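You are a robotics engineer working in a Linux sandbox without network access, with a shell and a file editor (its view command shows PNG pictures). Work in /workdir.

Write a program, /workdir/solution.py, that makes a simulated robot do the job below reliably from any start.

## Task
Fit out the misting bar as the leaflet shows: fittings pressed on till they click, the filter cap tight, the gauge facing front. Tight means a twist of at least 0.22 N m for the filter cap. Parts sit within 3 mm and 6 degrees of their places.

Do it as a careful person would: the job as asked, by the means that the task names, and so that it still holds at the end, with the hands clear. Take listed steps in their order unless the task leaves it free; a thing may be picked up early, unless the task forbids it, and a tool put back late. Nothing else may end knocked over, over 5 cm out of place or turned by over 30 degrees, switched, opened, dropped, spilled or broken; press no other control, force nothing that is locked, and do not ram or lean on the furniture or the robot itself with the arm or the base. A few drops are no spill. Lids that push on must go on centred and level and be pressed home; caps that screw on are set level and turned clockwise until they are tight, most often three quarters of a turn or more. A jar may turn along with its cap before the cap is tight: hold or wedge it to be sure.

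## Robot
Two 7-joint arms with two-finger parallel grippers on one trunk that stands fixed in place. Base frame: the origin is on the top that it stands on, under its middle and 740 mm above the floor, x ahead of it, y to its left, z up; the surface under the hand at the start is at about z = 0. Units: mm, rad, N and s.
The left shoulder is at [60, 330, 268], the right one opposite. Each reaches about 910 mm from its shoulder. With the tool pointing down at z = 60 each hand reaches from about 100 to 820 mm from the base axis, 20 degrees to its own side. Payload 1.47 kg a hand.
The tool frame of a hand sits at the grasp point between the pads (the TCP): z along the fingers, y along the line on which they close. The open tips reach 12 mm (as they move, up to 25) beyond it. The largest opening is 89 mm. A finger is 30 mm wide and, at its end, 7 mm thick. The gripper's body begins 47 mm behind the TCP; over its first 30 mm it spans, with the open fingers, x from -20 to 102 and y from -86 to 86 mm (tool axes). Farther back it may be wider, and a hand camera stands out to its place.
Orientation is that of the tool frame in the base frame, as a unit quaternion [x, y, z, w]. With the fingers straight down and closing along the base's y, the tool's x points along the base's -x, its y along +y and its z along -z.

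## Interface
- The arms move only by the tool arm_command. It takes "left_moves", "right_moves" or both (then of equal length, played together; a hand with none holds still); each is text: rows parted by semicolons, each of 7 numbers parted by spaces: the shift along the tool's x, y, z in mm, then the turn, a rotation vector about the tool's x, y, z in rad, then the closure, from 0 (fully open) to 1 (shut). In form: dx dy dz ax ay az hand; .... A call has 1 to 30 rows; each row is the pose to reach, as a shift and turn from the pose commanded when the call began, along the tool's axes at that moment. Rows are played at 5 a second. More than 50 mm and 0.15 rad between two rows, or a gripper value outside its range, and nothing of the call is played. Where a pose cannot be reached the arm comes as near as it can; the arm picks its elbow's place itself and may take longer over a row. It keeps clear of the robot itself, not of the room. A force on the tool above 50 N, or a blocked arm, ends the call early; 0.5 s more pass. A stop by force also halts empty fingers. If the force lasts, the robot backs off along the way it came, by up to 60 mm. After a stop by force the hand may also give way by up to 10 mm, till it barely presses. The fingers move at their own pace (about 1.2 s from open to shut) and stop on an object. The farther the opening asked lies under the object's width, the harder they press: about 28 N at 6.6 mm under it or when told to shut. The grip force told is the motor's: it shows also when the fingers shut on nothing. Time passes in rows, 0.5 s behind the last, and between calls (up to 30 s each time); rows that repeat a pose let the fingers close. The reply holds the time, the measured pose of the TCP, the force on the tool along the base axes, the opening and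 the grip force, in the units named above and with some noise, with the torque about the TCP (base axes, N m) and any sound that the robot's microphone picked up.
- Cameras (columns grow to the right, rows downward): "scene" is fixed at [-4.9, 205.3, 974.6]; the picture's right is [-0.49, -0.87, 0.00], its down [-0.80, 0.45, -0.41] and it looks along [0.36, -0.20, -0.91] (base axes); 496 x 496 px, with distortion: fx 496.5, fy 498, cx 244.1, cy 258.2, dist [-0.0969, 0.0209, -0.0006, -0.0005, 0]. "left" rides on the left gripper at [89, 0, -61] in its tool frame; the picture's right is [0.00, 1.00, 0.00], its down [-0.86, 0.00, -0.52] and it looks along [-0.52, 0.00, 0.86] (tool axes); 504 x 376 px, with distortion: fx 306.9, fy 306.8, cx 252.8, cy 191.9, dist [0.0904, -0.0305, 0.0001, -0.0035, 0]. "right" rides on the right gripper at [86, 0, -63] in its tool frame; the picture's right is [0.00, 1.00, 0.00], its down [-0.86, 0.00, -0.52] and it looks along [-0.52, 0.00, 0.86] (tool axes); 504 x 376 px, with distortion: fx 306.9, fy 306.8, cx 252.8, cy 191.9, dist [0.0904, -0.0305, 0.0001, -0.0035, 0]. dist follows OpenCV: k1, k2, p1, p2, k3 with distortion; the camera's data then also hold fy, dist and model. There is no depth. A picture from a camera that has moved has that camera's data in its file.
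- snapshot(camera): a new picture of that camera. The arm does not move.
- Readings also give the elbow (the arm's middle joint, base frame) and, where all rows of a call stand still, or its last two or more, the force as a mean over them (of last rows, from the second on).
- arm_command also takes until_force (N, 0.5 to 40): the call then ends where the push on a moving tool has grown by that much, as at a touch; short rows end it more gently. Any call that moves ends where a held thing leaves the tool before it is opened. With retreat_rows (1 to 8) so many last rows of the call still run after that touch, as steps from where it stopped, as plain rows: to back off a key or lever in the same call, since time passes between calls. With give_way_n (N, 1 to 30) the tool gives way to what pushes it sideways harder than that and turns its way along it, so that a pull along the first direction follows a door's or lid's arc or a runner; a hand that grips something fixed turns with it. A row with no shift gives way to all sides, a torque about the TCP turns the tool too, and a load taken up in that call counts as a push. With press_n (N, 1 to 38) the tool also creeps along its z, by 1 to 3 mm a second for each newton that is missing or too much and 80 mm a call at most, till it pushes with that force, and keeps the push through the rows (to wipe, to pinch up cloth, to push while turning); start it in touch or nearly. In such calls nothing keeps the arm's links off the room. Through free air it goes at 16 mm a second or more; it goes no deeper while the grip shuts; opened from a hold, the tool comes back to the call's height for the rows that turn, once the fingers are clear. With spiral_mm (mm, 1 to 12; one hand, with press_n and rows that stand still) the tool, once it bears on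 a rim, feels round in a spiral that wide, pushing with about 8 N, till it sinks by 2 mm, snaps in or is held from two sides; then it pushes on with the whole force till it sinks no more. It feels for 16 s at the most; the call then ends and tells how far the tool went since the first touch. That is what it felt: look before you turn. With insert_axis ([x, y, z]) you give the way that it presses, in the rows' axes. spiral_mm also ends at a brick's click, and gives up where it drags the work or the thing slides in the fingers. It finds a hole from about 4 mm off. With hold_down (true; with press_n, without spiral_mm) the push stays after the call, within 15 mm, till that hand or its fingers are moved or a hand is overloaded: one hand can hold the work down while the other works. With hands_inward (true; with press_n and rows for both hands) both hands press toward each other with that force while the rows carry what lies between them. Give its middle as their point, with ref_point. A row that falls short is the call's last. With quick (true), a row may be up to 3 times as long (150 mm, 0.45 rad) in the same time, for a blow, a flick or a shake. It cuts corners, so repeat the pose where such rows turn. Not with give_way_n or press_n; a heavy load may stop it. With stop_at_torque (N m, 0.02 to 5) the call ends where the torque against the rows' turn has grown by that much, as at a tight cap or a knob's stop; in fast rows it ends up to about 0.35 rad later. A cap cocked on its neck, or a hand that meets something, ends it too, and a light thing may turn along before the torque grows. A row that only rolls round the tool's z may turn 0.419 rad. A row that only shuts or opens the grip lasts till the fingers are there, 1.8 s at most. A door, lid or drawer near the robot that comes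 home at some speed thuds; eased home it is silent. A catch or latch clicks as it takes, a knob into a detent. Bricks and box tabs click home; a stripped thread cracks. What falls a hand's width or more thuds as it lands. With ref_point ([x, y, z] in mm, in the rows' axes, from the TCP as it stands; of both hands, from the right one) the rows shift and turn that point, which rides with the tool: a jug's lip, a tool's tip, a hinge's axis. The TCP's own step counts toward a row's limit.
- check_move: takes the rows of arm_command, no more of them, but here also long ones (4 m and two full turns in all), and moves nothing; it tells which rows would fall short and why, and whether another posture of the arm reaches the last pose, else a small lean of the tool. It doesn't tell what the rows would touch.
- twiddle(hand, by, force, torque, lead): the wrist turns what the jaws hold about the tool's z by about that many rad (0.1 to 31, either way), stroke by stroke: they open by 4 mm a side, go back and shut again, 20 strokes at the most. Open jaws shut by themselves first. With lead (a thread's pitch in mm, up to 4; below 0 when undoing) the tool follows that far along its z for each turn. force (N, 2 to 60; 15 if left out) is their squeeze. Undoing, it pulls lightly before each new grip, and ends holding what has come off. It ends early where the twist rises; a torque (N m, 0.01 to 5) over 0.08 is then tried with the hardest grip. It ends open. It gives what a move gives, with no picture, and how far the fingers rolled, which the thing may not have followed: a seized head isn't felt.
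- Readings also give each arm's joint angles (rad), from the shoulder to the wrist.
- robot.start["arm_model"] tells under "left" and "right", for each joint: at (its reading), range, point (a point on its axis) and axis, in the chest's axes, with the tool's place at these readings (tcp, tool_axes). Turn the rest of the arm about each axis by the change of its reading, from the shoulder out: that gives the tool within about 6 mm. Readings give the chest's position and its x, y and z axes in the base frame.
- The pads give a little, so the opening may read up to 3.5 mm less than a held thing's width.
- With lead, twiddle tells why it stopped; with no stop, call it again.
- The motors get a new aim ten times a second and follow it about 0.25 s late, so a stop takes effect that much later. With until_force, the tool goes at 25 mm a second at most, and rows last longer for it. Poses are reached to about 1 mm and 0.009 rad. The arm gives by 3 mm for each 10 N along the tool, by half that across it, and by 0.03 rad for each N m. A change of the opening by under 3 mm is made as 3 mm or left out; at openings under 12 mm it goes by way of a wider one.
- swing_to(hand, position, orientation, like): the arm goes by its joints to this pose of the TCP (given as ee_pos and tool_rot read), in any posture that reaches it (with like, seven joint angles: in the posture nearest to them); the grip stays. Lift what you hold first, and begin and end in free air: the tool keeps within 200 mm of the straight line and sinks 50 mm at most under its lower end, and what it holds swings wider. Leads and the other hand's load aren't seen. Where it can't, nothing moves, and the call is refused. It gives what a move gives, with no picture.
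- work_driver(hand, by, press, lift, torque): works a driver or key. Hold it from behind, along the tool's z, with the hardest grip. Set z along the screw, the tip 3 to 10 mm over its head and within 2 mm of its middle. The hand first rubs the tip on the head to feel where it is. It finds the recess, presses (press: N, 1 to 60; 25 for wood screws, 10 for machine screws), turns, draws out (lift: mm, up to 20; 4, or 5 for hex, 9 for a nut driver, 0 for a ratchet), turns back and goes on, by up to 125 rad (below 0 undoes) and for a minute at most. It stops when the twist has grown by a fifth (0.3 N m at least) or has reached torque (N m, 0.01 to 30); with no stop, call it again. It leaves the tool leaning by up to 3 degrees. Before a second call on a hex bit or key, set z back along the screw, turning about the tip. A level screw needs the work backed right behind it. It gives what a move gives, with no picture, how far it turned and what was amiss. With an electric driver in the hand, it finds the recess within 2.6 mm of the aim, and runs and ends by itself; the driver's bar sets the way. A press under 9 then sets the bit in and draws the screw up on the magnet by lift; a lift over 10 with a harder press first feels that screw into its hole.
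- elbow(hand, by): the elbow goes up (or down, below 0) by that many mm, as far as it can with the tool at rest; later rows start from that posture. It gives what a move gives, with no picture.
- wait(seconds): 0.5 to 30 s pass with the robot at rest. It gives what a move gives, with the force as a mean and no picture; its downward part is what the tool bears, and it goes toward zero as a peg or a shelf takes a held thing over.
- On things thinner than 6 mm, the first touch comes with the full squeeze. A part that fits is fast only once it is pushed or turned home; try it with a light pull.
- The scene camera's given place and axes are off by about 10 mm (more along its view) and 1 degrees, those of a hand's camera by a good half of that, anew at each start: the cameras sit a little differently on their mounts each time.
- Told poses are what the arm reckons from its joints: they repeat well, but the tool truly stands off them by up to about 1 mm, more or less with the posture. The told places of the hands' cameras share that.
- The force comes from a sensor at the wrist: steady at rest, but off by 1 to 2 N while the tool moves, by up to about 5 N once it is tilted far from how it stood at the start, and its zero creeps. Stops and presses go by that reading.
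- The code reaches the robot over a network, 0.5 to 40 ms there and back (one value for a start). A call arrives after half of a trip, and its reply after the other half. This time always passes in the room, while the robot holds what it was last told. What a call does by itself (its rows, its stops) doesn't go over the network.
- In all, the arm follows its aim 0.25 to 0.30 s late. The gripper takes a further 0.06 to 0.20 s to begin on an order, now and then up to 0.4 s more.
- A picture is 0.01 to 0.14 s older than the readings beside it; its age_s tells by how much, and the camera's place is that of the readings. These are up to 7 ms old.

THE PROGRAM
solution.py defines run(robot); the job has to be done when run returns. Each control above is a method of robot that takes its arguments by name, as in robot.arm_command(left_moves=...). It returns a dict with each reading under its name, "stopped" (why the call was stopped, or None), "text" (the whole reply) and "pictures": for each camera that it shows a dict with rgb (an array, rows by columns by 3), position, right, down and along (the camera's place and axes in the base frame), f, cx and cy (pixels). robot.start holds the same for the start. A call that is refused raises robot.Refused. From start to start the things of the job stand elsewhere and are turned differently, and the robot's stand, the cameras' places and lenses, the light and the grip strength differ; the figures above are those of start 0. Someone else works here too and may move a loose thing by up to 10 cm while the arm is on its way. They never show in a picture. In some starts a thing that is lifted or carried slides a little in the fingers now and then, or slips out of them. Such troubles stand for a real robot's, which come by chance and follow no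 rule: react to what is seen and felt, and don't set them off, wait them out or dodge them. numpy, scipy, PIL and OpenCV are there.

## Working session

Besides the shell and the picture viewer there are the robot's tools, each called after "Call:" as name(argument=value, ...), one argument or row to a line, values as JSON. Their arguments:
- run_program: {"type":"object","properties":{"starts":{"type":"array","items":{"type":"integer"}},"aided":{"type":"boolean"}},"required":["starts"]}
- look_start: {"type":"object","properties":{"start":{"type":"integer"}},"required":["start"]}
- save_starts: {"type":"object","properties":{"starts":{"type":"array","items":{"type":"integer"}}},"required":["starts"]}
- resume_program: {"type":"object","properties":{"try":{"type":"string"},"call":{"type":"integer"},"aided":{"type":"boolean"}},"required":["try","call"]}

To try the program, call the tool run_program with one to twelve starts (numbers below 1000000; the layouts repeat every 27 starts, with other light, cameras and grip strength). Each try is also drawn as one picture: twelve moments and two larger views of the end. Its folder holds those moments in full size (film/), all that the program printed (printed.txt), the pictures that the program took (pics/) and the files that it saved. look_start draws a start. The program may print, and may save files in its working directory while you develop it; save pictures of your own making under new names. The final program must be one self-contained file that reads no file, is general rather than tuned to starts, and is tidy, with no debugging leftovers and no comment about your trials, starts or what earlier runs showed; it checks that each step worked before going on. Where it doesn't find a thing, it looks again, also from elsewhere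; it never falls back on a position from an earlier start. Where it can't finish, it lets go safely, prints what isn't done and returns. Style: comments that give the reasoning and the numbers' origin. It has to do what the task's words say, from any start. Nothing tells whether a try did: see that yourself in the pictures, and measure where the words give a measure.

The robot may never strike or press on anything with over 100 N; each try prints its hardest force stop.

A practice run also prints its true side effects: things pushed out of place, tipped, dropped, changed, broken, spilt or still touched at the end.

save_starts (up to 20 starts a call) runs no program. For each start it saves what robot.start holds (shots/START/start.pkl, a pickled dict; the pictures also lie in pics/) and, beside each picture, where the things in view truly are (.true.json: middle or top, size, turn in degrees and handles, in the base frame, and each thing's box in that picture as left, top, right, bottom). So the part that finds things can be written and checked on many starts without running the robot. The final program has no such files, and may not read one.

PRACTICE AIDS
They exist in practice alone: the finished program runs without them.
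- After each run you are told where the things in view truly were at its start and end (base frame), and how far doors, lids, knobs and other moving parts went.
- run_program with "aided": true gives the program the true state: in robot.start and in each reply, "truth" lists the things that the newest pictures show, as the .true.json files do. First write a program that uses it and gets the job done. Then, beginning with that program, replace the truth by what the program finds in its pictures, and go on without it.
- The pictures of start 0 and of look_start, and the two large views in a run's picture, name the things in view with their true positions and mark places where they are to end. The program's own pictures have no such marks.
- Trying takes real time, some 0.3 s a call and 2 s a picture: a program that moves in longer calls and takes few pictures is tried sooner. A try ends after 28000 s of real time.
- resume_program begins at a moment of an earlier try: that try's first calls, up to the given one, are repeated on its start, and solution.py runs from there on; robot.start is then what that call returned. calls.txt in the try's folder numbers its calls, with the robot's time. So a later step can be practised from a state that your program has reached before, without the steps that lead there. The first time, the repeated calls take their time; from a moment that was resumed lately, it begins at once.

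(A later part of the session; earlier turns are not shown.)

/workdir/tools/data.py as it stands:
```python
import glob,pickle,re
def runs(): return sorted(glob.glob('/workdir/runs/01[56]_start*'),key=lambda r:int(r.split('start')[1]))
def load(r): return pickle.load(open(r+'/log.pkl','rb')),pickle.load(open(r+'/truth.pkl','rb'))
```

```bash
cd /workdir && cat src/d_space.py src/e_hand.py
```

```text
# --------------------------------------------------------------------------------------
# Keeping clear. A light thing is pushed away without any force stop, so every pose and
# path is checked against a model of the hand and of everything that was seen.
# --------------------------------------------------------------------------------------

WIDEST = 88.8
PAD_HALF, PAD_LENGTH = 15.0, 37.0


def tip_reach(gap):
    """How far the fingertips stand beyond the TCP: they swing on an arc (found by touch)."""
    return np.interp(gap, [0, 20, 40, 60, WIDEST], [25.2, 26.1, 25.2, 22.1, 13.1])


def finger_boxes(gap):
    """Pad, its backing and the knuckle of both fingers, as (low, high) in the tool frame."""
    tip, y = tip_reach(gap), gap / 2
    one = [((-15.5, y, tip - PAD_LENGTH), (15.5, y + 6.5, tip)),
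           ((-8.5, y, tip - 41), (8.5, y + 13, tip - 7)),
           ((-15, y + 1, tip - 53), (15, y + 32, tip - 39)),
           ((-16, y + 1, -72), (16, min(y + 51, 89), tip - 51))]
    other = [((lo[0], -hi[1], lo[2]), (hi[0], -lo[1], hi[2])) for lo, hi in one]
    return np.array(one + other, float)


# Palm, body, the block at its back, camera, camera stalk and wrist, each 3 mm over size.
BODY_BOXES = np.array([((-25, -55, -78), (34, 55, -42)), ((-40, -55, -153), (40, 55, -72)),
                       ((-61, -18, -121), (-30, 18, -75)), ((69, -16, -100), (113, 16, -59)),
                       ((33, -16, -128), (92, 16, -88)), ((-42, -53, -200), (42, 53, -150))], float)

# The arms' own columns and the pole between them, with the berth that the robot keeps.
ROBOT_BALLS = np.array(rod((60, 330, -20), (60, 330, 290), 78) + rod((60, -330, -20), (60, -330, 290), 78)
                       + rod((20, 0, 0), (20, 0, 90), 85) + rod((0, 0, 90), (-60, 0, 700), 60))


class Space:
    """The obstacles of the moment, in the base frame."""

    def __init__(self, things, balls=ROBOT_BALLS, floor=0.0):
        things = [t for t in things if t.pose is not None]
        self.floor = floor
        self.balls = np.vstack([np.reshape(balls, (-1, 4))] + [moved_balls(t.pose, t.shape.balls) for t in things])
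        self.slabs = [(inverse(t.pose @ frame), low, high) for t in things for frame, low, high in t.shape.slabs]

    def from_flats(self, points):
        """Distance from points to the table and the slabs."""
        room = points[..., 2] - self.floor
        for into, low, high in self.slabs:
            room = np.minimum(room, box_distance(carry(into, points), low, high))
        return room

    def ground(self, points):
        """The height of the table, board, rack or plate under each point. Their outermost
        3 mm don't count, or a part that lies against one would seem to lie on it."""
        height = np.zeros(points.shape[:-1])
        for into, low, high in self.slabs:
            if into[2, 2] > 0.99 and high[2] <= RACK_TOP:
                flat = carry(into, points)[..., :2]
                height = np.maximum(height, high[2] * ((flat > low[:2] + 3) & (flat < high[:2] - 3)).all(-1))
        return height

    def from_balls(self, balls):
        """The room between each set of balls (sets, balls, 4) and the obstacles' balls."""
        room, others = np.full(len(balls), np.inf), self.balls
        for k in range(balls.shape[1] if len(others) else 0):
            centres = balls[:, k, :3]
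            square = dot(centres, centres)[:, None] - 2 * centres @ others[:, :3].T + dot(others[:, :3], others[:, :3])
            room = np.minimum(room, (np.sqrt(np.abs(square)) - others[:, 3]).min(-1) - balls[:, k, 3])
        return room

    def round_balls(self, balls):
        """The room left round each set of balls."""
        return np.minimum((self.from_flats(balls[..., :3]) - balls[..., 3]).min(-1), self.from_balls(balls))

    def round_points(self, points):
        return self.round_balls(np.insert(points, 3, 0, axis=1)[:, None])

    def covered(self, points):
        """Whether some obstacle stands on the table right under each point."""
        return self.from_balls(np.insert(points * [1, 1, 0] + 8 * UP, 3, 0, axis=1)[:, None]) < -1

    def round_hand(self, tools, gap, enough=30.0):
        """The room left round the hand at each tool pose, counted up to `enough`."""
        boxes = np.vstack([finger_boxes(gap), BODY_BOXES])
        corners = np.vstack([box_corners(*box) for box in boxes])
        room = np.minimum(self.from_flats(carry(tools, corners)).min(-1), enough)
        live = np.flatnonzero(room > -1)
        points = carry(inverse(tools[live]), self.balls[:, :3])
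        near = box_distance(points, corners.min(0), corners.max(0)) - self.balls[:, 3] < enough
        tool, ball = np.nonzero(near)
        points = points[tool, ball]
        gaps = np.min([box_distance(points, *box) for box in boxes], 0) - self.balls[ball, 3]
        np.minimum.at(room, live[tool], gaps)
        return room


def moved_balls(frames, balls):
    centres = carry(frames, balls[:, :3])
    return np.concatenate([centres, np.broadcast_to(balls[:, 3:], centres.shape[:-1] + (1,))], -1)


class Chain:
    """An arm's kinematics, from the joint axes that the robot tells at the start."""

    def __init__(self, model, chest):
        self.at = np.array(model["at"])
        self.low, self.high = np.array(model["range"]).T
        self.points = carry(chest, model["point"] + [model["tcp"]])
        self.axes = unit(np.array(model["axis"]) @ chest[:3, :3].T)
        self.tool = chest[:3, :3] @ Rotation.from_matrix(np.transpose(model["tool_axes"])).as_matrix()
        self.shoulder = self.points[0]
        self.crosses = np.array([np.cross(np.eye(3), axis) for axis in self.axes])

    def forward(self, joints):
        """Tool poses, and the points and axes of the joints, for a stack of postures."""
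        change = (joints - self.at)[..., None, None]
        turns = np.eye(3) + np.sin(change) * self.crosses + (1 - np.cos(change)) * (self.crosses @ self.crosses)
        axes, place = np.eye(3), np.tile(self.shoulder, (len(joints), 1))
        places, lines = [], []
        for j in range(7):
            axes = axes @ turns[:, j]
            places.append(place)
            lines.append(axes @ self.axes[j])
            place = place + axes @ (self.points[j + 1] - self.points[j])
        return pose(place, axes @ self.tool), np.stack(places, 1), np.stack(lines, 1)

    def solve(self, tools, joints):
        """Damped Newton steps to the tool poses. The third joint keeps the elbow's swivel."""
        joints, error = joints.copy(), np.ones(len(joints))
        live = np.arange(len(joints))
        for _ in range(30):
            reached, places, lines = self.forward(joints[live])
            swing = Rotation.from_matrix(tools[live, :3, :3] @ np.swapaxes(reached[:, :3, :3], 1, 2)).as_rotvec()
            miss = np.hstack([(tools[live, :3, 3] - reached[:, :3, 3]) / 300, swing])  # 300 mm count as 1 rad
            error[live] = np.abs(miss).max(1)
            rates = np.concatenate([np.cross(lines, reached[:, None, :3, 3] - places) / 300, lines], 2)
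            rates[:, 2] = 0
            step = (rates @ np.linalg.solve(np.swapaxes(rates, 1, 2) @ rates + 1e-3 * np.eye(6), miss[..., None]))[..., 0]
            joints[live] += step / np.maximum(1, 2 * np.abs(step).max(1, keepdims=True))
            live = live[error[live] > 3e-4]
            if not len(live):
                break
        joints[:, ::2] = (joints[:, ::2] + np.pi) % (2 * np.pi) - np.pi
        return joints, error < 2e-3

    def strain(self, joints):
        """How awkward postures are: near a limit, folded, stretched or with a straight wrist."""
        spare = np.minimum(joints - self.low, self.high - joints)
        cost = (0.6 * np.abs(joints[:, 2]) + 5 * np.maximum(0.45 - spare, 0).sum(1)
                + 5 * np.maximum(0.6 - joints[:, 5], 0) + 3 * np.maximum(np.abs(joints[:, 3] - 1.85) - 0.85, 0))
        return np.where((spare.min(1) < 0.12) | (joints[:, 5] < 0.3) | (joints[:, 3] < 0.65), np.inf, cost)

    def link_balls(self, joints):
        """Balls round the elbow, the forearm and the wrist."""
        tools, places, _ = self.forward(joints)
        elbow, wrist, flange = places[:, 3], places[:, 5], places[:, 6]
        centres = [elbow + (wrist - elbow) * share for share in np.linspace(0, 1, 6)]
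        centres += [flange, carry(tools, (0, 0, -200)), carry(tools, (0, 0, -250))]
        radii = np.broadcast_to([[75.], [70], [65], [65], [65], [65], [48], [48], [58]], (len(joints), 9, 1))
        return np.concatenate([np.stack(centres, 1), radii], 2)

    def postures(self, tools, space, rise=0.0):
        """For each tool pose the easiest posture, at the top of a straight rise, and its strain."""
        swivels = np.array([0, -0.5, 0.5, -1.0, 1.0])
        index, swivel = grid(np.arange(len(tools)), swivels)
        wrists = carry(tools, (0, 0, -247))[index] - self.shoulder
        joints = np.zeros((len(index), 7))
        joints[:, 0] = self.axes[0, 2] * heading(wrists) - 0.6 * swivel
        joints[:, 2], joints[:, 3], joints[:, 5] = swivel, 1.9, 1.3
        joints[:, 6] = step_of(inverse(self.forward(joints)[0]) @ tools[index])[:, 5] * self.roll_sense()
        cost = np.zeros(len(index))
        for height in sorted({0.0, rise}):
            live = np.flatnonzero(np.isfinite(cost))
            if not len(live):
                break
            solved, reached = self.solve(raised(tools[index[live]], height), joints[live])
            room = space.round_balls(self.link_balls(solved))
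            jumped = (np.abs(solved - joints[live]).max(1) > 1.2) & (height > 0)
            strain = self.strain(solved) + np.maximum(25 - room, 0) / 20
            cost[live] = np.where(reached & (room > 3) & ~jumped, np.maximum(cost[live], strain), np.inf)
            joints[live] = solved
        best = cost.reshape(-1, len(swivels)).argmin(1) + np.arange(len(tools)) * len(swivels)
        return joints[best], cost[best]

    def roll_sense(self):
        return np.sign(self.axes[6] @ self.tool[:, 2])


# --------------------------------------------------------------------------------------
# Moving a hand.
# --------------------------------------------------------------------------------------


def told_camera(picture):
    axes = np.column_stack([picture["right"], picture["down"], picture["along"]])
    return pose(picture["position"], Rotation.from_matrix(axes).as_matrix())


class Hand:
    """One arm with its gripper and camera. `link.reply` holds the newest readings."""

    def __init__(self, side, link):
        self.side, self.link, self.robot = side, link, link.robot
        start = link.reply
        chest = pose(start["chest position"], np.transpose(start["chest axes"]))
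        self.chain = Chain(link.robot.start["arm_model"][side], chest)
        self.outward = np.sign(self.chain.shoulder[1])
        self.opening = WIDEST  # the opening that was last asked for
        self.load = np.zeros((0, 4))  # balls round what it holds, in the tool frame
        self.mount = inverse(self.pose) @ told_camera(start["pictures"][side])
        self.correction = pose()  # from the camera's told place to its true one
        self.calibrated, self.casts = False, []

    def reading(self, name):
        return np.array(self.link.reply[f"{self.side}_{name}"], float)

    @property
    def pose(self):
        return pose(self.reading("ee_pos"), Rotation.from_quat(self.reading("tool_rot")).as_matrix())

    @property
    def joints(self):
        return self.reading("joint angles")

    @property
    def gap(self):
        return float(self.reading("finger_gap"))

    def play(self, steps, **options):
        """Plays rows of shifts and turns along the tool's axes; returns why they stopped."""
        closure = np.clip(1 - self.opening / WIDEST, 0, 1)
        rows = ";".join(" ".join(f"{v:.4f}" for v in (*step, closure)) for step in steps)
        return self.link.call("arm_command", **{f"{self.side}_moves": rows}, **options)["stopped"]

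    def rows_to(self, target, stride):
        step = step_of(inverse(self.pose) @ target)
        count = int(np.clip(np.ceil(max(length(step[:3]) / stride, length(step[3:]) / 0.12)), 1, 30))
        return np.outer(np.arange(1, count + 1) / count, step)

    def glide(self, target, stride=40.0):
        """A straight move through free air. Rows count from the commanded pose, so taking
        the step from the measured one also takes out the arm's standing error."""
        stopped = self.play(self.rows_to(target, stride))
        if stopped or length(self.pose[:3, 3] - target[:3, 3]) > 5:
            raise Setback(f"the {self.side} hand did not get there: {stopped or 'out of reach'}")

    def feel(self, target, force, stride=3.0):
        """A slow straight move that ends at a touch; returns whether there was one."""
        return bool(self.play(self.rows_to(target, stride), until_force=force))

    def shift(self, by, rows=1, **options):
        """A step along the base axes from the commanded pose, for use under load."""
        step = np.r_[self.pose[:3, :3].T @ by, 0, 0, 0]
        return self.play(np.outer(np.arange(1, rows + 1) / rows, step), **options)

    def grip(self, opening):
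        if abs(opening - self.opening) > 0.5:
            self.opening = opening
            self.play(np.zeros((1, 6)))

    def room_along(self, start, stop, space):
        """The least room on the way between two postures, or none if the robot would not
        take that way: it keeps within 200 mm of the straight line and sinks 50 mm at most."""
        joints = np.linspace(start, stop, 3 + int(np.abs(stop - start).max() / 0.1))
        tools = self.chain.forward(joints)[0]
        places = tools[:, :3, 3]
        line = places[-1] - places[0]
        share = np.clip((places - places[0]) @ line / max(line @ line, 1e-6), 0, 1)
        if (length(places - places[0] - np.outer(share, line)).max() > 170
                or places[:, 2].min() < min(places[0, 2], places[-1, 2]) - 40):
            return -np.inf
        room = np.minimum(space.round_hand(tools, self.gap), space.round_balls(self.chain.link_balls(joints)))
        if len(self.load):
            room = np.minimum(room, space.round_balls(moved_balls(tools, self.load)))
        # The ends are what they are; on the way no less room than there is accepted.
        return room.min() - min(20, room[0] - 2, room[-1] - 2)

    def tucked(self, joints):
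        """A high, elbow-up posture, fingers down, that faces the same way as the one given."""
        wrist = self.chain.forward(joints[None])[1][0, 5] - self.chain.shoulder
        return np.array([self.chain.axes[0, 2] * heading(wrist), -0.3, 0, 1.8, 0, np.pi - 1.5, joints[6]])

    def travel(self, goal, space):
        """Swings to a posture, straight if there is room, else by way of higher ones."""
        start = self.joints
        if np.abs(goal - start).max() < 0.01:
            return
        ends = self.tucked(start), self.tucked(goal)
        between = (ends[0] + ends[1]) / 2
        ways = [[], [(between + (start + goal) / 2) / 2], [between], [ends[0]], [ends[1]], ends, [ends[0], between, ends[1]]]
        for way in ways:
            stops = [self.joints, *way, goal]
            if all(self.room_along(a, b, space) >= 0 for a, b in zip(stops, stops[1:])):
                try:
                    for joints in stops[1:]:
                        self.swing(joints)
                    return
                except self.robot.Refused:
                    continue
        raise Setback(f"no free way for the {self.side} hand")

    def swing(self, joints):
        tool = self.chain.forward(joints[None])[0][0]
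        reply = self.link.call("swing_to", hand=self.side, position=tool[:3, 3].tolist(), like=joints.tolist(),
                               orientation=Rotation.from_matrix(tool[:3, :3]).as_quat().tolist())
        if reply["stopped"]:
            raise Setback(f"the {self.side} hand's swing was stopped: {reply['stopped']}")

    def viewpoint(self, target, distance, space, taken=(), berth=20.0):
        """A posture from which the camera sees a point from a direction unlike those taken."""
        tools = leaning_tools(circle(12), [0, 17 * DEG, 34 * DEG], circle(6))
        # The target is put 9 degrees off the picture's middle, on the side away from the fingers.
        sights = (tools @ self.mount)[:, :3, :3] @ unit([0, -0.16, 1])
        eyes = target - sights * distance
        tools[:, :3, 3] = eyes - tools[:, :3, :3] @ self.mount[:3, 3]
        good = (space.round_hand(tools, self.opening) >= berth) & (sights[:, 2] < -0.6)
        if len(self.load):
            good &= space.round_balls(moved_balls(tools, self.load)) >= berth
        tools, sights = tools[good], sights[good]
        if not len(tools):
            return None
        joints, cost = self.chain.postures(tools, space)
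        cost += 0.25 * np.abs(joints - self.joints).max(1) + 1.5 * angle(sights, -UP) ** 2
        if len(taken):
            cost += 5 * np.maximum(0.7 - angle(sights[:, None], np.array(taken)).min(1), 0)
        return joints[cost.argmin()] if np.isfinite(cost.min()) else None

    def rest_posture(self):
        """Tucked up and turned out to its own side, clear of the other arm's work."""
        joints = self.tucked(self.joints)
        joints[0] = self.chain.axes[0, 2] * self.outward * 65 * DEG
        return joints


class Link:
    """Passes calls to the robot and keeps the newest readings and sounds."""

    def __init__(self, robot):
        self.robot, self.reply, self.sounds = robot, robot.start, []

    def call(self, name, **arguments):
        self.reply = getattr(self.robot, name)(**arguments)
        if self.reply.get("heard"):
            self.sounds.append(str(self.reply["heard"]))
        return self.reply
```

```bash
cd /workdir && cat tools/dev.py tools/par.sh tools/test_parts.py tools/label.py; cat exp/collect.py
```

```text
import sys,pickle,time,glob
sys.path.insert(0,'/workdir/tools')
from data import *
from sheet import sheet
import os
exec(''.join(open(f).read() for f in sorted(glob.glob('/workdir/src/[a-z]_*.py'))))
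np.set_printoptions(precision=2,suppress=True,linewidth=190)
class FakeHand:
    def __init__(s,side): s.side=side; s.correction=pose(); s.calibrated=False; s.casts=[]
    def at(s,r): s.pose=pose(r[s.side+'_ee_pos'],Rotation.from_quat(r[s.side+'_tool_rot']).as_matrix()); s.gap=r[s.side+'_finger_gap']; return s
def views_of(run,corr=False):
    L,T=load(run); H={s:FakeHand(s) for s in('left','right')}; V=[]
    if corr:
        C=pickle.load(open(run+'/corr.pkl','rb'))
        for s in H: H[s].correction=C[s]; H[s].calibrated=True
    for tag,h,r,last in L:
        v=View(r['pictures'][h],H[h].at(last)); v.tag=tag; V.append(v)
    return V,T,H
def flat(t,extra=0): return pose((t['centre'][0],t['centre'][1],0))@turn(UP,t['yaw']*DEG+extra)
def overlay(v,items,zoom=3,size=None,centre=None,others=()):
    im=cv2.resize(v.rgb,None,fx=zoom,fy=zoom,interpolation=cv2.INTER_CUBIC)
    for shape,frame in items:
        o=Outline(v,shape,frame,others)
        for p in v.project(carry(frame,o.points)): cv2.circle(im,tuple(np.int32(np.round((p+.5)*zoom-.5))),0 if zoom<2.1 else 1,(255,0,255),-1)
    if size:
        c=(v.project(centre)+.5)*zoom; im=cv2.getRectSubPix(im,(size,size),(float(c[0]),float(c[1])))
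    return np.ascontiguousarray(im[::-1,::-1])
NAMES={'cap':'filter cap','tap':'tap grip','coupling':'hose coupling','gauge':'pressure gauge','screen':'filter screen','stopper':'end stopper','stand':'misting bar stand','leaflet':'leaflet'}
for c in('red','green','yellow'): NAMES[c+' riser']=c+' riser pipe'; NAMES[c+' nozzle']=c+' mist nozzle'
def err(th,T):
    if th.pose is None: return 'none'
    t=T[NAMES[th.name]] if th.name!='board' else min((T['ware board L'],T['ware board R']),key=lambda t:abs(t['centre'][1]-th.pose[1,3]))
    if th.flat:
        P=flat(t,0 if th.name=='stand' else np.pi/2)
        if th.name=='leaflet': P=P@pose((-96.5,0,0))
        s=step_of(inverse(P)@th.pose); return s[[0,1,5]]*[1,1,57.3]
    return np.r_[th.middle-t['centre'],angle(th.pose[:3,2],UP)/DEG-t['tilt']]
def furniture(T):
    stand,boards,leaflet,parts=make_things()
    stand.pose=flat(T['misting bar stand'])
    for b,s in zip(boards,'LR'): b.pose=flat(T['ware board '+s],np.pi/2)
    if T['leaflet']['centre'][1]<-400: T['leaflet']=dict(T['leaflet'],centre=[565,214,133],yaw=-88)
    leaflet.pose=flat(T['leaflet'],np.pi/2)@pose((-96.5,0,0))
    return stand,boards,leaflet,parts
#!/bin/bash
export OMP_NUM_THREADS=1 OPENBLAS_NUM_THREADS=1
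f=$1; shift
python3 $f 0 "$@" > /tmp/o0 2>&1 & python3 $f 1 "$@" > /tmp/o1 2>&1; wait; cat /tmp/o0 /tmp/o1
exec(open('/workdir/tools/dev.py').read())
for run in runs()[int(sys.argv[1])::2]:
    V,T,H=views_of(run,True)
    stand,boards,leaflet,parts=furniture(T)
    for h,b in zip(H.values(),boards):
        b.pose=fit([v for v in V if v.hand is h],b.shape,b.pose,FLAT,(),(3,2))
    use=[v for v in V if v.tag in('high','stand','board')]
    LAB=pickle.load(open(run+'/label.pkl','rb')); clut=find_clutter(use,[stand,*boards,leaflet]); t0=time.time(); out=[]
    for p in parts:
        p.pose,a=search(use,p,[stand,*boards,leaflet,clut,*parts])
        L=LAB[p.name]; near=facing_views(use,carry(L,p.shape.middle),6); oth=[t for t in [stand,*boards,leaflet,clut,*parts] if t.pose is not None and t is not p]
        d=99 if p.pose is None else apart(p,p.pose,L)
        if p.name in('tap','screen','cap') and p.pose is not None: d=min(d,apart(p,p.pose@about(p.shape.middle,[0,0,0,0,np.pi,0]),L))
        out.append(f"{p.name[:1]+p.name.split()[1][:3] if ' ' in p.name else p.name} {a:.2f}"+(f" BAD {d:.0f} true {settle(near,p,L,oth)[1]:.2f}" if d>4 else ''))
    if len(sys.argv)>2:
        out.append('\n      FALSE')
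        for p in parts:
            twin=Thing('twin',p.shape,[]); twin.pose=LAB[p.name]
            out.append(f"{search(use,p,[stand,*boards,leaflet,clut,twin,*parts])[1]:.2f}")
    print(run[-8:],f'{time.time()-t0:.0f}s','; '.join(out),flush=True)
    pickle.dump({p.name:p.pose for p in parts},open(run+'/found.pkl','wb'))
exec(open('/workdir/tools/dev.py').read())
for run in runs()[int(sys.argv[1])::2]:
    V,T,H=views_of(run,True)
    stand,boards,leaflet,parts=furniture(T)
    for h,b in zip(H.values(),boards):
        b.pose=fit([v for v in V if v.hand is h],b.shape,b.pose,FLAT,(),(3,2))
    others=[stand,*boards]
    for p in parts:
        t=T[NAMES[p.name]]; c=np.array(t['centre'],float)
        near=facing_views(V,c,7)
        hd,roll=grid(circle(72),circle(24) if p.name in('gauge','tap') else [0])
        F=turn(UP,hd)@turn(Y,t['tilt']*DEG)@turn(UP,roll)
        if p.name in('gauge','tap'):
            e=(heading(F[:,:3,0])/DEG-t['yaw']+180)%360-180; F=F[np.abs(e)<6]
        F[:,:3,3]=c-F[:,:3,:3]@p.shape.middle
        s=colour_score(near,p,F); o=np.argsort(-s); cand=[]
        for i in o:
            if all(angle(F[i,:3,2],f[:3,2])>0.5 for f in cand): cand.append(F[i])
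            if len(cand)==3: break
        cand=[fit(near,p.shape,f,np.array([1.5,1.5,.7,.02,.02,.2]),others,(4,3,2)) for f in cand]
        p.pose=max(cand,key=lambda f:agreement(near,p.shape,f,others)+colour_score(near,p,f))
    pickle.dump({**{p.name:p.pose for p in parts},'boards':[b.pose for b in boards]},open(run+'/label.pkl','wb'))
import pickle,traceback,time
def truth_all(T,reply):
    for t in reply.get('truth',[]):
        n=t['name']
        if n=='ware board': n+=' L' if t['centre'][1]>T.get('misting bar stand',{'centre':[0,0]})['centre'][1] else ' R'
        if n=='leaflet' and t['centre'][1]<-400: n='other'
        T[n]=t
def run(robot):
    link=Link(robot); hands={s:Hand(s,link) for s in ('left','right')}; log=[]; T={}
    truth_all(T,robot.start)
    def snap(h,tag):
        r=robot.snapshot(camera=h.side); truth_all(T,r); log.append((tag,h.side,{'pictures':r['pictures']},{k:v for k,v in link.reply.items() if k not in('pictures','truth','arm_model')}))
        return told_camera(r['pictures'][h.side])
    def idle(o): return np.vstack([ROBOT_BALLS,o.chain.link_balls(o.joints[None])[0]])
    def world():
        th=[]
        for n,t in T.items():
            c=np.array(t['centre'],float); y=t.get('yaw',0)*DEG
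            if n=='misting bar stand': a=Thing(n,stand_shape()); a.pose=pose((c[0],c[1],0))@turn(UP,y)
            elif n.startswith('ware'): a=Thing(n,board_shape()); a.pose=pose((c[0],c[1],0))@turn(UP,y+np.pi/2)
            elif n=='leaflet': a=Thing(n,leaflet_shape()); a.pose=pose((c[0],c[1],0))@turn(UP,y+np.pi/2)@pose((-96.5,0,0))
            else:
                a=Thing(n,Shape([drum('none',0,1,1)],rod((0,0,0),(0,0,t.get('foot_top_z',[0,60])[1]-10),40 if n!='tea towel' else 50))); a.pose=pose((c[0],c[1],0))
            th.append(a)
        return th
    def looks(h,o,target,dist,n,tag):
        taken=[]
        for k in range(n):
            sp=Space(world(),idle(o)); q=h.viewpoint(np.array(target,float),dist,sp,taken)
            if q is None: print('no view',h.side,tag); return
            try: h.travel(q,sp)
            except Setback as e: print(e,tag); continue
            taken.append(unit(target-snap(h,tag)[:3,3]))
    try:
        for h in hands.values():
            p=h.pose; h.glide(raised(p,max(0,350-p[2,3])))
        for s,o in (('right','left'),('left','right')):
            h,o=hands[s],hands[o]
            if s=='right': o.travel(o.rest_posture(),Space([],idle(h),floor=270))
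            sp=Space([],idle(o),floor=270)
            for y in (480,250,0):
                q=h.viewpoint(np.array([360,y*h.outward,0.]),480,sp)
                if q is None: print('no view',y); continue
                h.travel(q,sp); snap(h,'high')
            S=np.array(T['misting bar stand']['centre'],float)
            for d in (290,350,420):
                if h.viewpoint(S,d,Space(world(),idle(o))) is not None: break
            looks(h,o,S,d,5,'stand')
            B=np.array(T['ware board '+s[0].upper()]['centre'],float)
            looks(h,o,B,380,4,'board')
            for n,t in list(T.items()):
                c=np.array(t['centre'],float)
                if n in('other','misting bar stand','leaflet','tea towel') or n.startswith('ware') or 'riser' in n and 'red' not in n or (c[1]-S[1])*h.outward<0: continue
                looks(h,o,c,230,1,n)
            h.travel(h.rest_posture(),Space(world(),idle(o)))
    except Exception: traceback.print_exc()
    pickle.dump(log,open('log.pkl','wb')); pickle.dump(T,open('truth.pkl','wb')); print(len(log),link.reply['t'])
```

```bash
cd /workdir && cat exp/base1.py exp/e8.py exp/e9.py; ls runs view | head -80
```

```text
class Bot2(Bot):
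    def __init__(s,robot):
        super().__init__(robot); s.cmd={h:s.pose(h) for h in ('left','right')}
    def move(s,h,p=None,R=None,grip=None,step=45,rstep=0.14,hold=0,**kw):
        p0,R0=s.cmd[h]
        p=p0 if p is None else np.asarray(p,float); R=R0 if R is None else R
        if grip is not None: s.grip[h]=grip
        d=R0.T@(p-p0); w=Rot.from_matrix(R0.T@R).as_rotvec()
        n=max(1,int(np.ceil(max(np.linalg.norm(d)/step,np.linalg.norm(w)/rstep))))
        rows=['%.2f %.2f %.2f %.4f %.4f %.4f %.3f'%(*(d*t),*(w*t),s.grip[h]) for t in [(k+1)/n for k in range(n)]+[1]*hold]
        s.last=s.r.arm_command(**{h+'_moves':';'.join(rows)},**kw)
        if 'press_n' in kw: s.cmd[h]=(s.pose(h)[0],R)
        elif s.last['stopped']:
            t=np.clip((s.pose(h)[0]-p0)@(p-p0)/max((p-p0)@(p-p0),1e-9),0,1) if np.linalg.norm(d)>0.5 else np.clip(Rot.from_matrix(R0.T@s.pose(h)[1]).as_rotvec()@w/max(w@w,1e-9),0,1)
            s.cmd[h]=(p0+t*(p-p0),R0@Rot.from_rotvec(w*t).as_matrix())
        else: s.cmd[h]=(p,R)
        return s.last
    def by(s,h,d,**kw): return s.move(h,s.cmd[h][0]+np.asarray(d,float),**kw)
    def swing(s,h,p,R):
        ok=swing(s,h,p,R)
        if ok: s.cmd[h]=(np.asarray(p,float),R)
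        else: raise RuntimeError("swing")
    def st(s,h,tag=''):
        r=s.last; p,R=s.pose(h)
        print(tag,'p',p,'e',p-s.cmd[h][0],(Rot.from_matrix(R@s.cmd[h][1].T).as_rotvec()*57.3).round(1),'F',np.array(r[h+'_contact_force']),'T',np.array(r[h+'_wrist_torque']),'g',r[h+'_finger_gap'],r[h+'_gripper_force'],r.get('heard',''),(r['stopped'] or '')[:17],'t',r['t'])
Z=np.array([0,0,1.])
def tilted(heading_deg,theta_deg,cam_up):
    """hand leaning by theta toward heading; returns R"""
    a=np.array([np.cos(np.radians(heading_deg)),np.sin(np.radians(heading_deg)),0]); t=np.radians(theta_deg)
    z=-Z*np.cos(t)-a*np.sin(t); x=(Z*np.sin(t)-a*np.cos(t))*(1 if cam_up else -1)
    return frame(z,x)
def press(b,h,xy,top,R,tag,F=40):
    b.move(h,[*xy,top+25.2+8],R,grip=1,hold=2); b.by(h,[0,0,-22],step=2,until_force=3); b.st(h,tag+' touch')
    for k in range(8):
        b.by(h,[0,0,-2],hold=1); b.st(h,'  push')
        if b.last.get('heard') or b.last[h+'_contact_force'][2]>F or b.last['stopped']: break
    b.by(h,[0,0,40]); b.st(h,'  up')
SO=np.array([277.39,-32.38,0]); SR=Rot.from_euler('z',178.87,degrees=True).as_matrix()
def sock(x,y,z=0): return SO+SR@np.array([x,y,z],float)
VERB=False
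import traceback
def press(b,h,xy,top,R,tag,F=42,name=None):
    b.move(h,[*xy,top+25.2+8],R,grip=1,hold=2); b.by(h,[0,0,-22],step=2,until_force=3); b.st(h,tag+' touch')
    push(b,h,F); b.by(h,[0,0,50])
def push(b,h,F=42):
    p0=b.pose(h)[0]; out=[]
    for k in range(10):
        e=p0-b.pose(h)[0]
        b.by(h,[e[0],e[1],-3.5]); f=b.last[h+'_contact_force']; out.append('%.0fN %.1f'%(f[2],b.pose(h)[0][2]-p0[2]))
        if b.last.get('heard') or f[2]>F or b.last['stopped']: break
    print('   push',out); b.st(h,'   end')
def pick_tilted(b,h,foot,heading,elev,at,floor,theta,gap):
    hd,e=np.radians([heading,elev]); a=np.array([np.cos(hd)*np.cos(e),np.sin(hd)*np.cos(e),np.sin(e)]); ah=np.array([np.cos(hd),np.sin(hd),0])
    R=tilted(heading,theta,True); g=foot+a*at
    corner=R@np.array([-15,0,26.1]); th=np.radians(theta); hgt=g[2]-floor-1.5
    P=g+ah*(hgt/np.tan(th)-hgt*np.tan(th))/2-Z*hgt-corner
    b.swing(h,P+[0,0,200],R); b.move(h,P+[0,0,40],grip=clo(gap)); b.move(h,P,step=15); b.move(h,grip=1); b.st(h,'grip'); b.snap(h,'grip'); b.by(h,[0,0,200])
    return R.T@(foot-P),R.T@a
def put(b,h,name,foot,axis,mouth,az,depth,release=None):
    tau=np.degrees(np.arccos(-axis[2])); R2=tilted(az,tau,False) if tau>1 else down(np.radians(az))
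    T=mouth-R2@foot
    b.swing(h,T+[0,0,90],R2); b.move(h,T+[0,0,5],step=20); r=b.snap(h,'over'); print(name,'over',mouth,tr(r,name))
    b.by(h,[0,0,-depth-8],step=2,until_force=5); b.st(h,'in'); print('   depth',T[2]-b.pose(h)[0][2])
    if T[2]-b.pose(h)[0][2]<3:
        b.move(h,hold=1,press_n=10,spiral_mm=4,insert_axis=list(R2.T@-Z)); b.st(h,'spiral'); print(b.last['text'].split('chest axes')[1][55:],b.last['stopped'],'   depth',T[2]-b.pose(h)[0][2])
    r=b.snap(h,'in'); print(tr(r,name))
    if release:
        b.move(h,grip=clo(release)); b.st(h,'open'); b.by(h,-R2[:,2]*60,step=15); r=b.snap(h,'left'); print(tr(r,name)); b.by(h,[0,0,100])
    return R2
def pick_up(b,h,p,yaw,gap):
    R=down(np.radians(yaw)); p=np.array(p,float); b.swing(h,[p[0],p[1],230],R); b.move(h,p,grip=clo(gap),step=30); b.move(h,grip=1); b.st(h,'grip'); b.snap(h,'grip'); b.move(h,[p[0],p[1],260])
def home(b,h): b.swing(h,[330,330 if h=='left' else -330,300],down(0))
V=np.array([0,0,-1.])
def run(robot):
    b=Bot2(robot)
    try: job(b,robot)
    except Exception: traceback.print_exc()
    b.save()
def job(b,robot):
    home(b,'left'); h='right'
    hd,e=np.radians([-82,-9]); a=np.array([np.cos(hd)*np.cos(e),np.sin(hd)*np.cos(e),np.sin(e)])
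    f,a=pick_tilted(b,h,np.array([224,-357,19.7])-18.5*a,-82,-9,30,9,45,30); put(b,h,'end stopper',f,a,sock(-120,36,53),-90,16,30)
    S=sock(-120,36); b.swing(h,S+[0,0,260],down(np.pi/2)); press(b,h,S[:2],76,down(np.pi/2),'stopper'); print(tr(b.snap(h,'pressed'),'end stopper'))
    b.by(h,[0,0,100],grip=0.3)
    pick_up(b,h,[379,-357,80],-6,60); R=put(b,h,'pressure gauge',np.array([0,0,69.]),V,sock(100,-36,53),-91.1-20,16)
    b.move(h,None,down(np.radians(-91.1))); b.st(h,'turned'); b.by(h,[0,0,-20],step=2,until_force=5); b.st(h,'in'); push(b,h); print(tr(b.snap(h,'gauge'),'pressure gauge'))
    b.move(h,None,down(np.radians(-81.1)),stop_at_torque=0.3); b.st(h,'turned'); print(tr(b.snap(h,'gauge'),'pressure gauge'));  b.move(h,None,down(np.radians(-91.1)),stop_at_torque=0.3); b.st(h,'turned'); b.move(h,grip=clo(60)); b.by(h,[0,0,150]); print(tr(b.snap(h,'gauge'),'pressure gauge'))
    home(b,h); h='left'
    pick_up(b,h,[415,152,28],0,46); put(b,h,'tap grip',np.array([0,0,28.]),V,sock(-55,-36,58.5),-90,12); push(b,h); b.move(h,grip=clo(46)); b.by(h,[0,0,150]); print(tr(b.snap(h,'tap'),'tap grip'))
    f,a=pick_tilted(b,h,np.array([171.6,285,13.2]),-87,0,11,8,45,40); put(b,h,'hose coupling',f,a,sock(-120,-36,63),60,18,38)
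    S=sock(-120,-36); b.swing(h,S+[0,0,260],down(np.pi/2)); press(b,h,S[:2],105,down(np.pi/2),'coupling'); print(tr(b.snap(h,'pressed'),'hose coupling'))
    b.by(h,[0,0,100],grip=0.5)
    pick_up(b,h,[390,350,136],90,35); R=put(b,h,'green riser pipe',np.array([0,0,125.]),V,sock(-50,36,53),90,16); push(b,h); b.move(h,grip=clo(30)); b.by(h,[0,0,120])
    hd=np.radians(-138); a=np.array([np.cos(hd),np.sin(hd),0])
    f,a=pick_tilted(b,h,np.array([317,316,17.5])-16*a,-138,0,9,9,40,30); put(b,h,'green mist nozzle',f,a,sock(-50,36,163),45,11,30)
    S=sock(-50,36); b.swing(h,S+[0,0,280],down(np.pi/2)); press(b,h,S[:2],188,down(np.pi/2),'nozzle'); print(tr(b.snap(h,'pressed'),'green mist nozzle'))
    b.by(h,[0,0,60],grip=0.5); home(b,h); h='right'
    pick_up(b,h,[267,-199,66],90,40); put(b,h,'filter screen',np.array([0,0,57.]),V,sock(25,-36,74),-90,28,36)
    S=sock(25,-36)
    pick_up(b,h,[300,-348,45],90,66); R0=down(np.radians(-91+50)); R1=down(np.radians(-91-50)); b.swing(h,S+[0,0,220],R0); b.move(h,S+[0,0,125]); b.by(h,[0,0,-30],step=2,until_force=4); b.st(h,'cap down'); print(tr(b.snap(h,'cap'),'filter cap'))
    for k in range(7):
        for j in range(4):
            b.move(h,np.r_[S[:2],b.cmd[h][0][2]],Rot.from_euler('z',-25,degrees=True).as_matrix()@b.cmd[h][1],stop_at_torque=0.35,press_n=6); b.st(h,'turn'); 
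            if b.last['stopped']: break
        print(tr(b.snap(h,'cap'),'filter cap'))
        if b.last['stopped']: print(b.last['stopped']); break
        b.move(h,grip=clo(58)); b.move(h,None,R0,rstep=0.4); b.move(h,grip=1)
    b.move(h,grip=clo(60)); b.by(h,[0,0,150]); print(tr(b.snap(h,'cap'),'filter cap'),tr(b.snap(h,'cap'),'misting bar stand'))
import traceback
def press(b,h,xy,top,R,tag,F=42,name=None):
    b.move(h,[*xy,top+25.2+8],R,grip=1,hold=2); b.by(h,[0,0,-22],step=2,until_force=3); b.st(h,tag+' touch')
    push(b,h,F); b.by(h,[0,0,50])
def push(b,h,F=42):
    p0=b.pose(h)[0]; out=[]
    for k in range(10):
        e=p0-b.pose(h)[0]
        b.by(h,[e[0],e[1],-3.5]); f=b.last[h+'_contact_force']; out.append('%.0fN %.1f'%(f[2],b.pose(h)[0][2]-p0[2]))
        if b.last.get('heard') or f[2]>F or b.last['stopped']: break
    print('   push',out); b.st(h,'   end')
def pick_tilted(b,h,foot,heading,elev,at,floor,theta,gap):
    hd,e=np.radians([heading,elev]); a=np.array([np.cos(hd)*np.cos(e),np.sin(hd)*np.cos(e),np.sin(e)]); ah=np.array([np.cos(hd),np.sin(hd),0])
    R=tilted(heading,theta,True); g=foot+a*at
    corner=R@np.array([-15,0,26.1]); th=np.radians(theta); hgt=g[2]-floor-1.5
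    P=g+ah*(hgt/np.tan(th)-hgt*np.tan(th))/2-Z*hgt-corner
    b.swing(h,P+[0,0,200],R); b.move(h,P+[0,0,40],grip=clo(gap)); b.move(h,P,step=15); b.move(h,grip=1); b.st(h,'grip'); b.snap(h,'grip'); b.by(h,[0,0,200])
    return R.T@(foot-P),R.T@a
def put(b,h,name,foot,axis,mouth,az,depth,release=None):
    tau=np.degrees(np.arccos(-axis[2])); R2=tilted(az,tau,False) if tau>1 else down(np.radians(az))
    T=mouth-R2@foot
    b.swing(h,T+[0,0,90],R2); b.move(h,T+[0,0,5],step=20); r=b.snap(h,'over'); print(name,'over',mouth,tr(r,name))
    b.by(h,[0,0,-depth-8],step=2,until_force=5); b.st(h,'in'); print('   depth',T[2]-b.pose(h)[0][2])
    if T[2]-b.pose(h)[0][2]<3:
        b.move(h,hold=1,press_n=10,spiral_mm=4,insert_axis=list(R2.T@-Z)); b.st(h,'spiral'); print(b.last['text'].split('chest axes')[1][55:],b.last['stopped'],'   depth',T[2]-b.pose(h)[0][2])
    r=b.snap(h,'in'); print(tr(r,name))
    if release:
        b.move(h,grip=clo(release)); b.st(h,'open'); b.by(h,-R2[:,2]*60,step=15); r=b.snap(h,'left'); print(tr(r,name)); b.by(h,[0,0,100])
    return R2
def pick_up(b,h,p,yaw,gap):
    R=down(np.radians(yaw)); p=np.array(p,float); b.swing(h,[p[0],p[1],230],R); b.move(h,p,grip=clo(gap),step=30); b.move(h,grip=1); b.st(h,'grip'); b.snap(h,'grip'); b.move(h,[p[0],p[1],260])
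def home(b,h): b.swing(h,[330,330 if h=='left' else -330,300],down(0))
V=np.array([0,0,-1.])
def run(robot):
    b=Bot2(robot)
    try: job(b,robot)
    except Exception: traceback.print_exc()
    b.save()
def job(b,robot):
    h='right'; S=sock(25,-36); b.grip[h]=clo(60)
    R0=down(np.radians(-91+50)); b.move(h,S+[0,0,105],R0); b.move(h,grip=1); b.st(h,'grip')
    for k in range(14):
        for j in range(2):
            b.move(h,b.cmd[h][0]-Z*0.42,Rot.from_euler('z',-50,degrees=True).as_matrix()@b.cmd[h][1],stop_at_torque=0.35,rstep=0.12); b.st(h,'turn'); 
            if b.last['stopped']: break
        print(tr(b.snap(h,'cap'),'filter cap'))
        if b.last['stopped']: print(b.last['stopped']); break
        b.move(h,grip=clo(58)); b.move(h,None,R0,rstep=0.4); b.move(h,grip=1)
    for k in range(4):
        b.move(h,hold=2); b.st(h,'rest'); b.move(h,None,Rot.from_euler('z',-1,degrees=True).as_matrix()@b.cmd[h][1]); b.st(h,'more'); print(tr(b.snap(h,'cap'),'filter cap'))
        if b.last[h+'_wrist_torque'][2]>0.6: break
    b.move(h,grip=clo(60)); b.by(h,[0,0,150]); print(tr(b.snap(h,'cap'),'filter cap'),tr(b.snap(h,'cap'),'misting bar stand'))
runs:
002_start1
004_start0
005_start0
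006_start0
007_start0
008_start0
009_start0
010_start0
011_start0
012_start0
013_start0
014_start1
014_start19
015_start1
015_start19
016_start10
016_start12
016_start13
016_start16
016_start20
016_start22
016_start24
016_start3
016_start6
016_start7
016_start8
016_start9

view:
a.png
b.png
c.png
corr0.pkl
leaf.png
pixels.pkl
```

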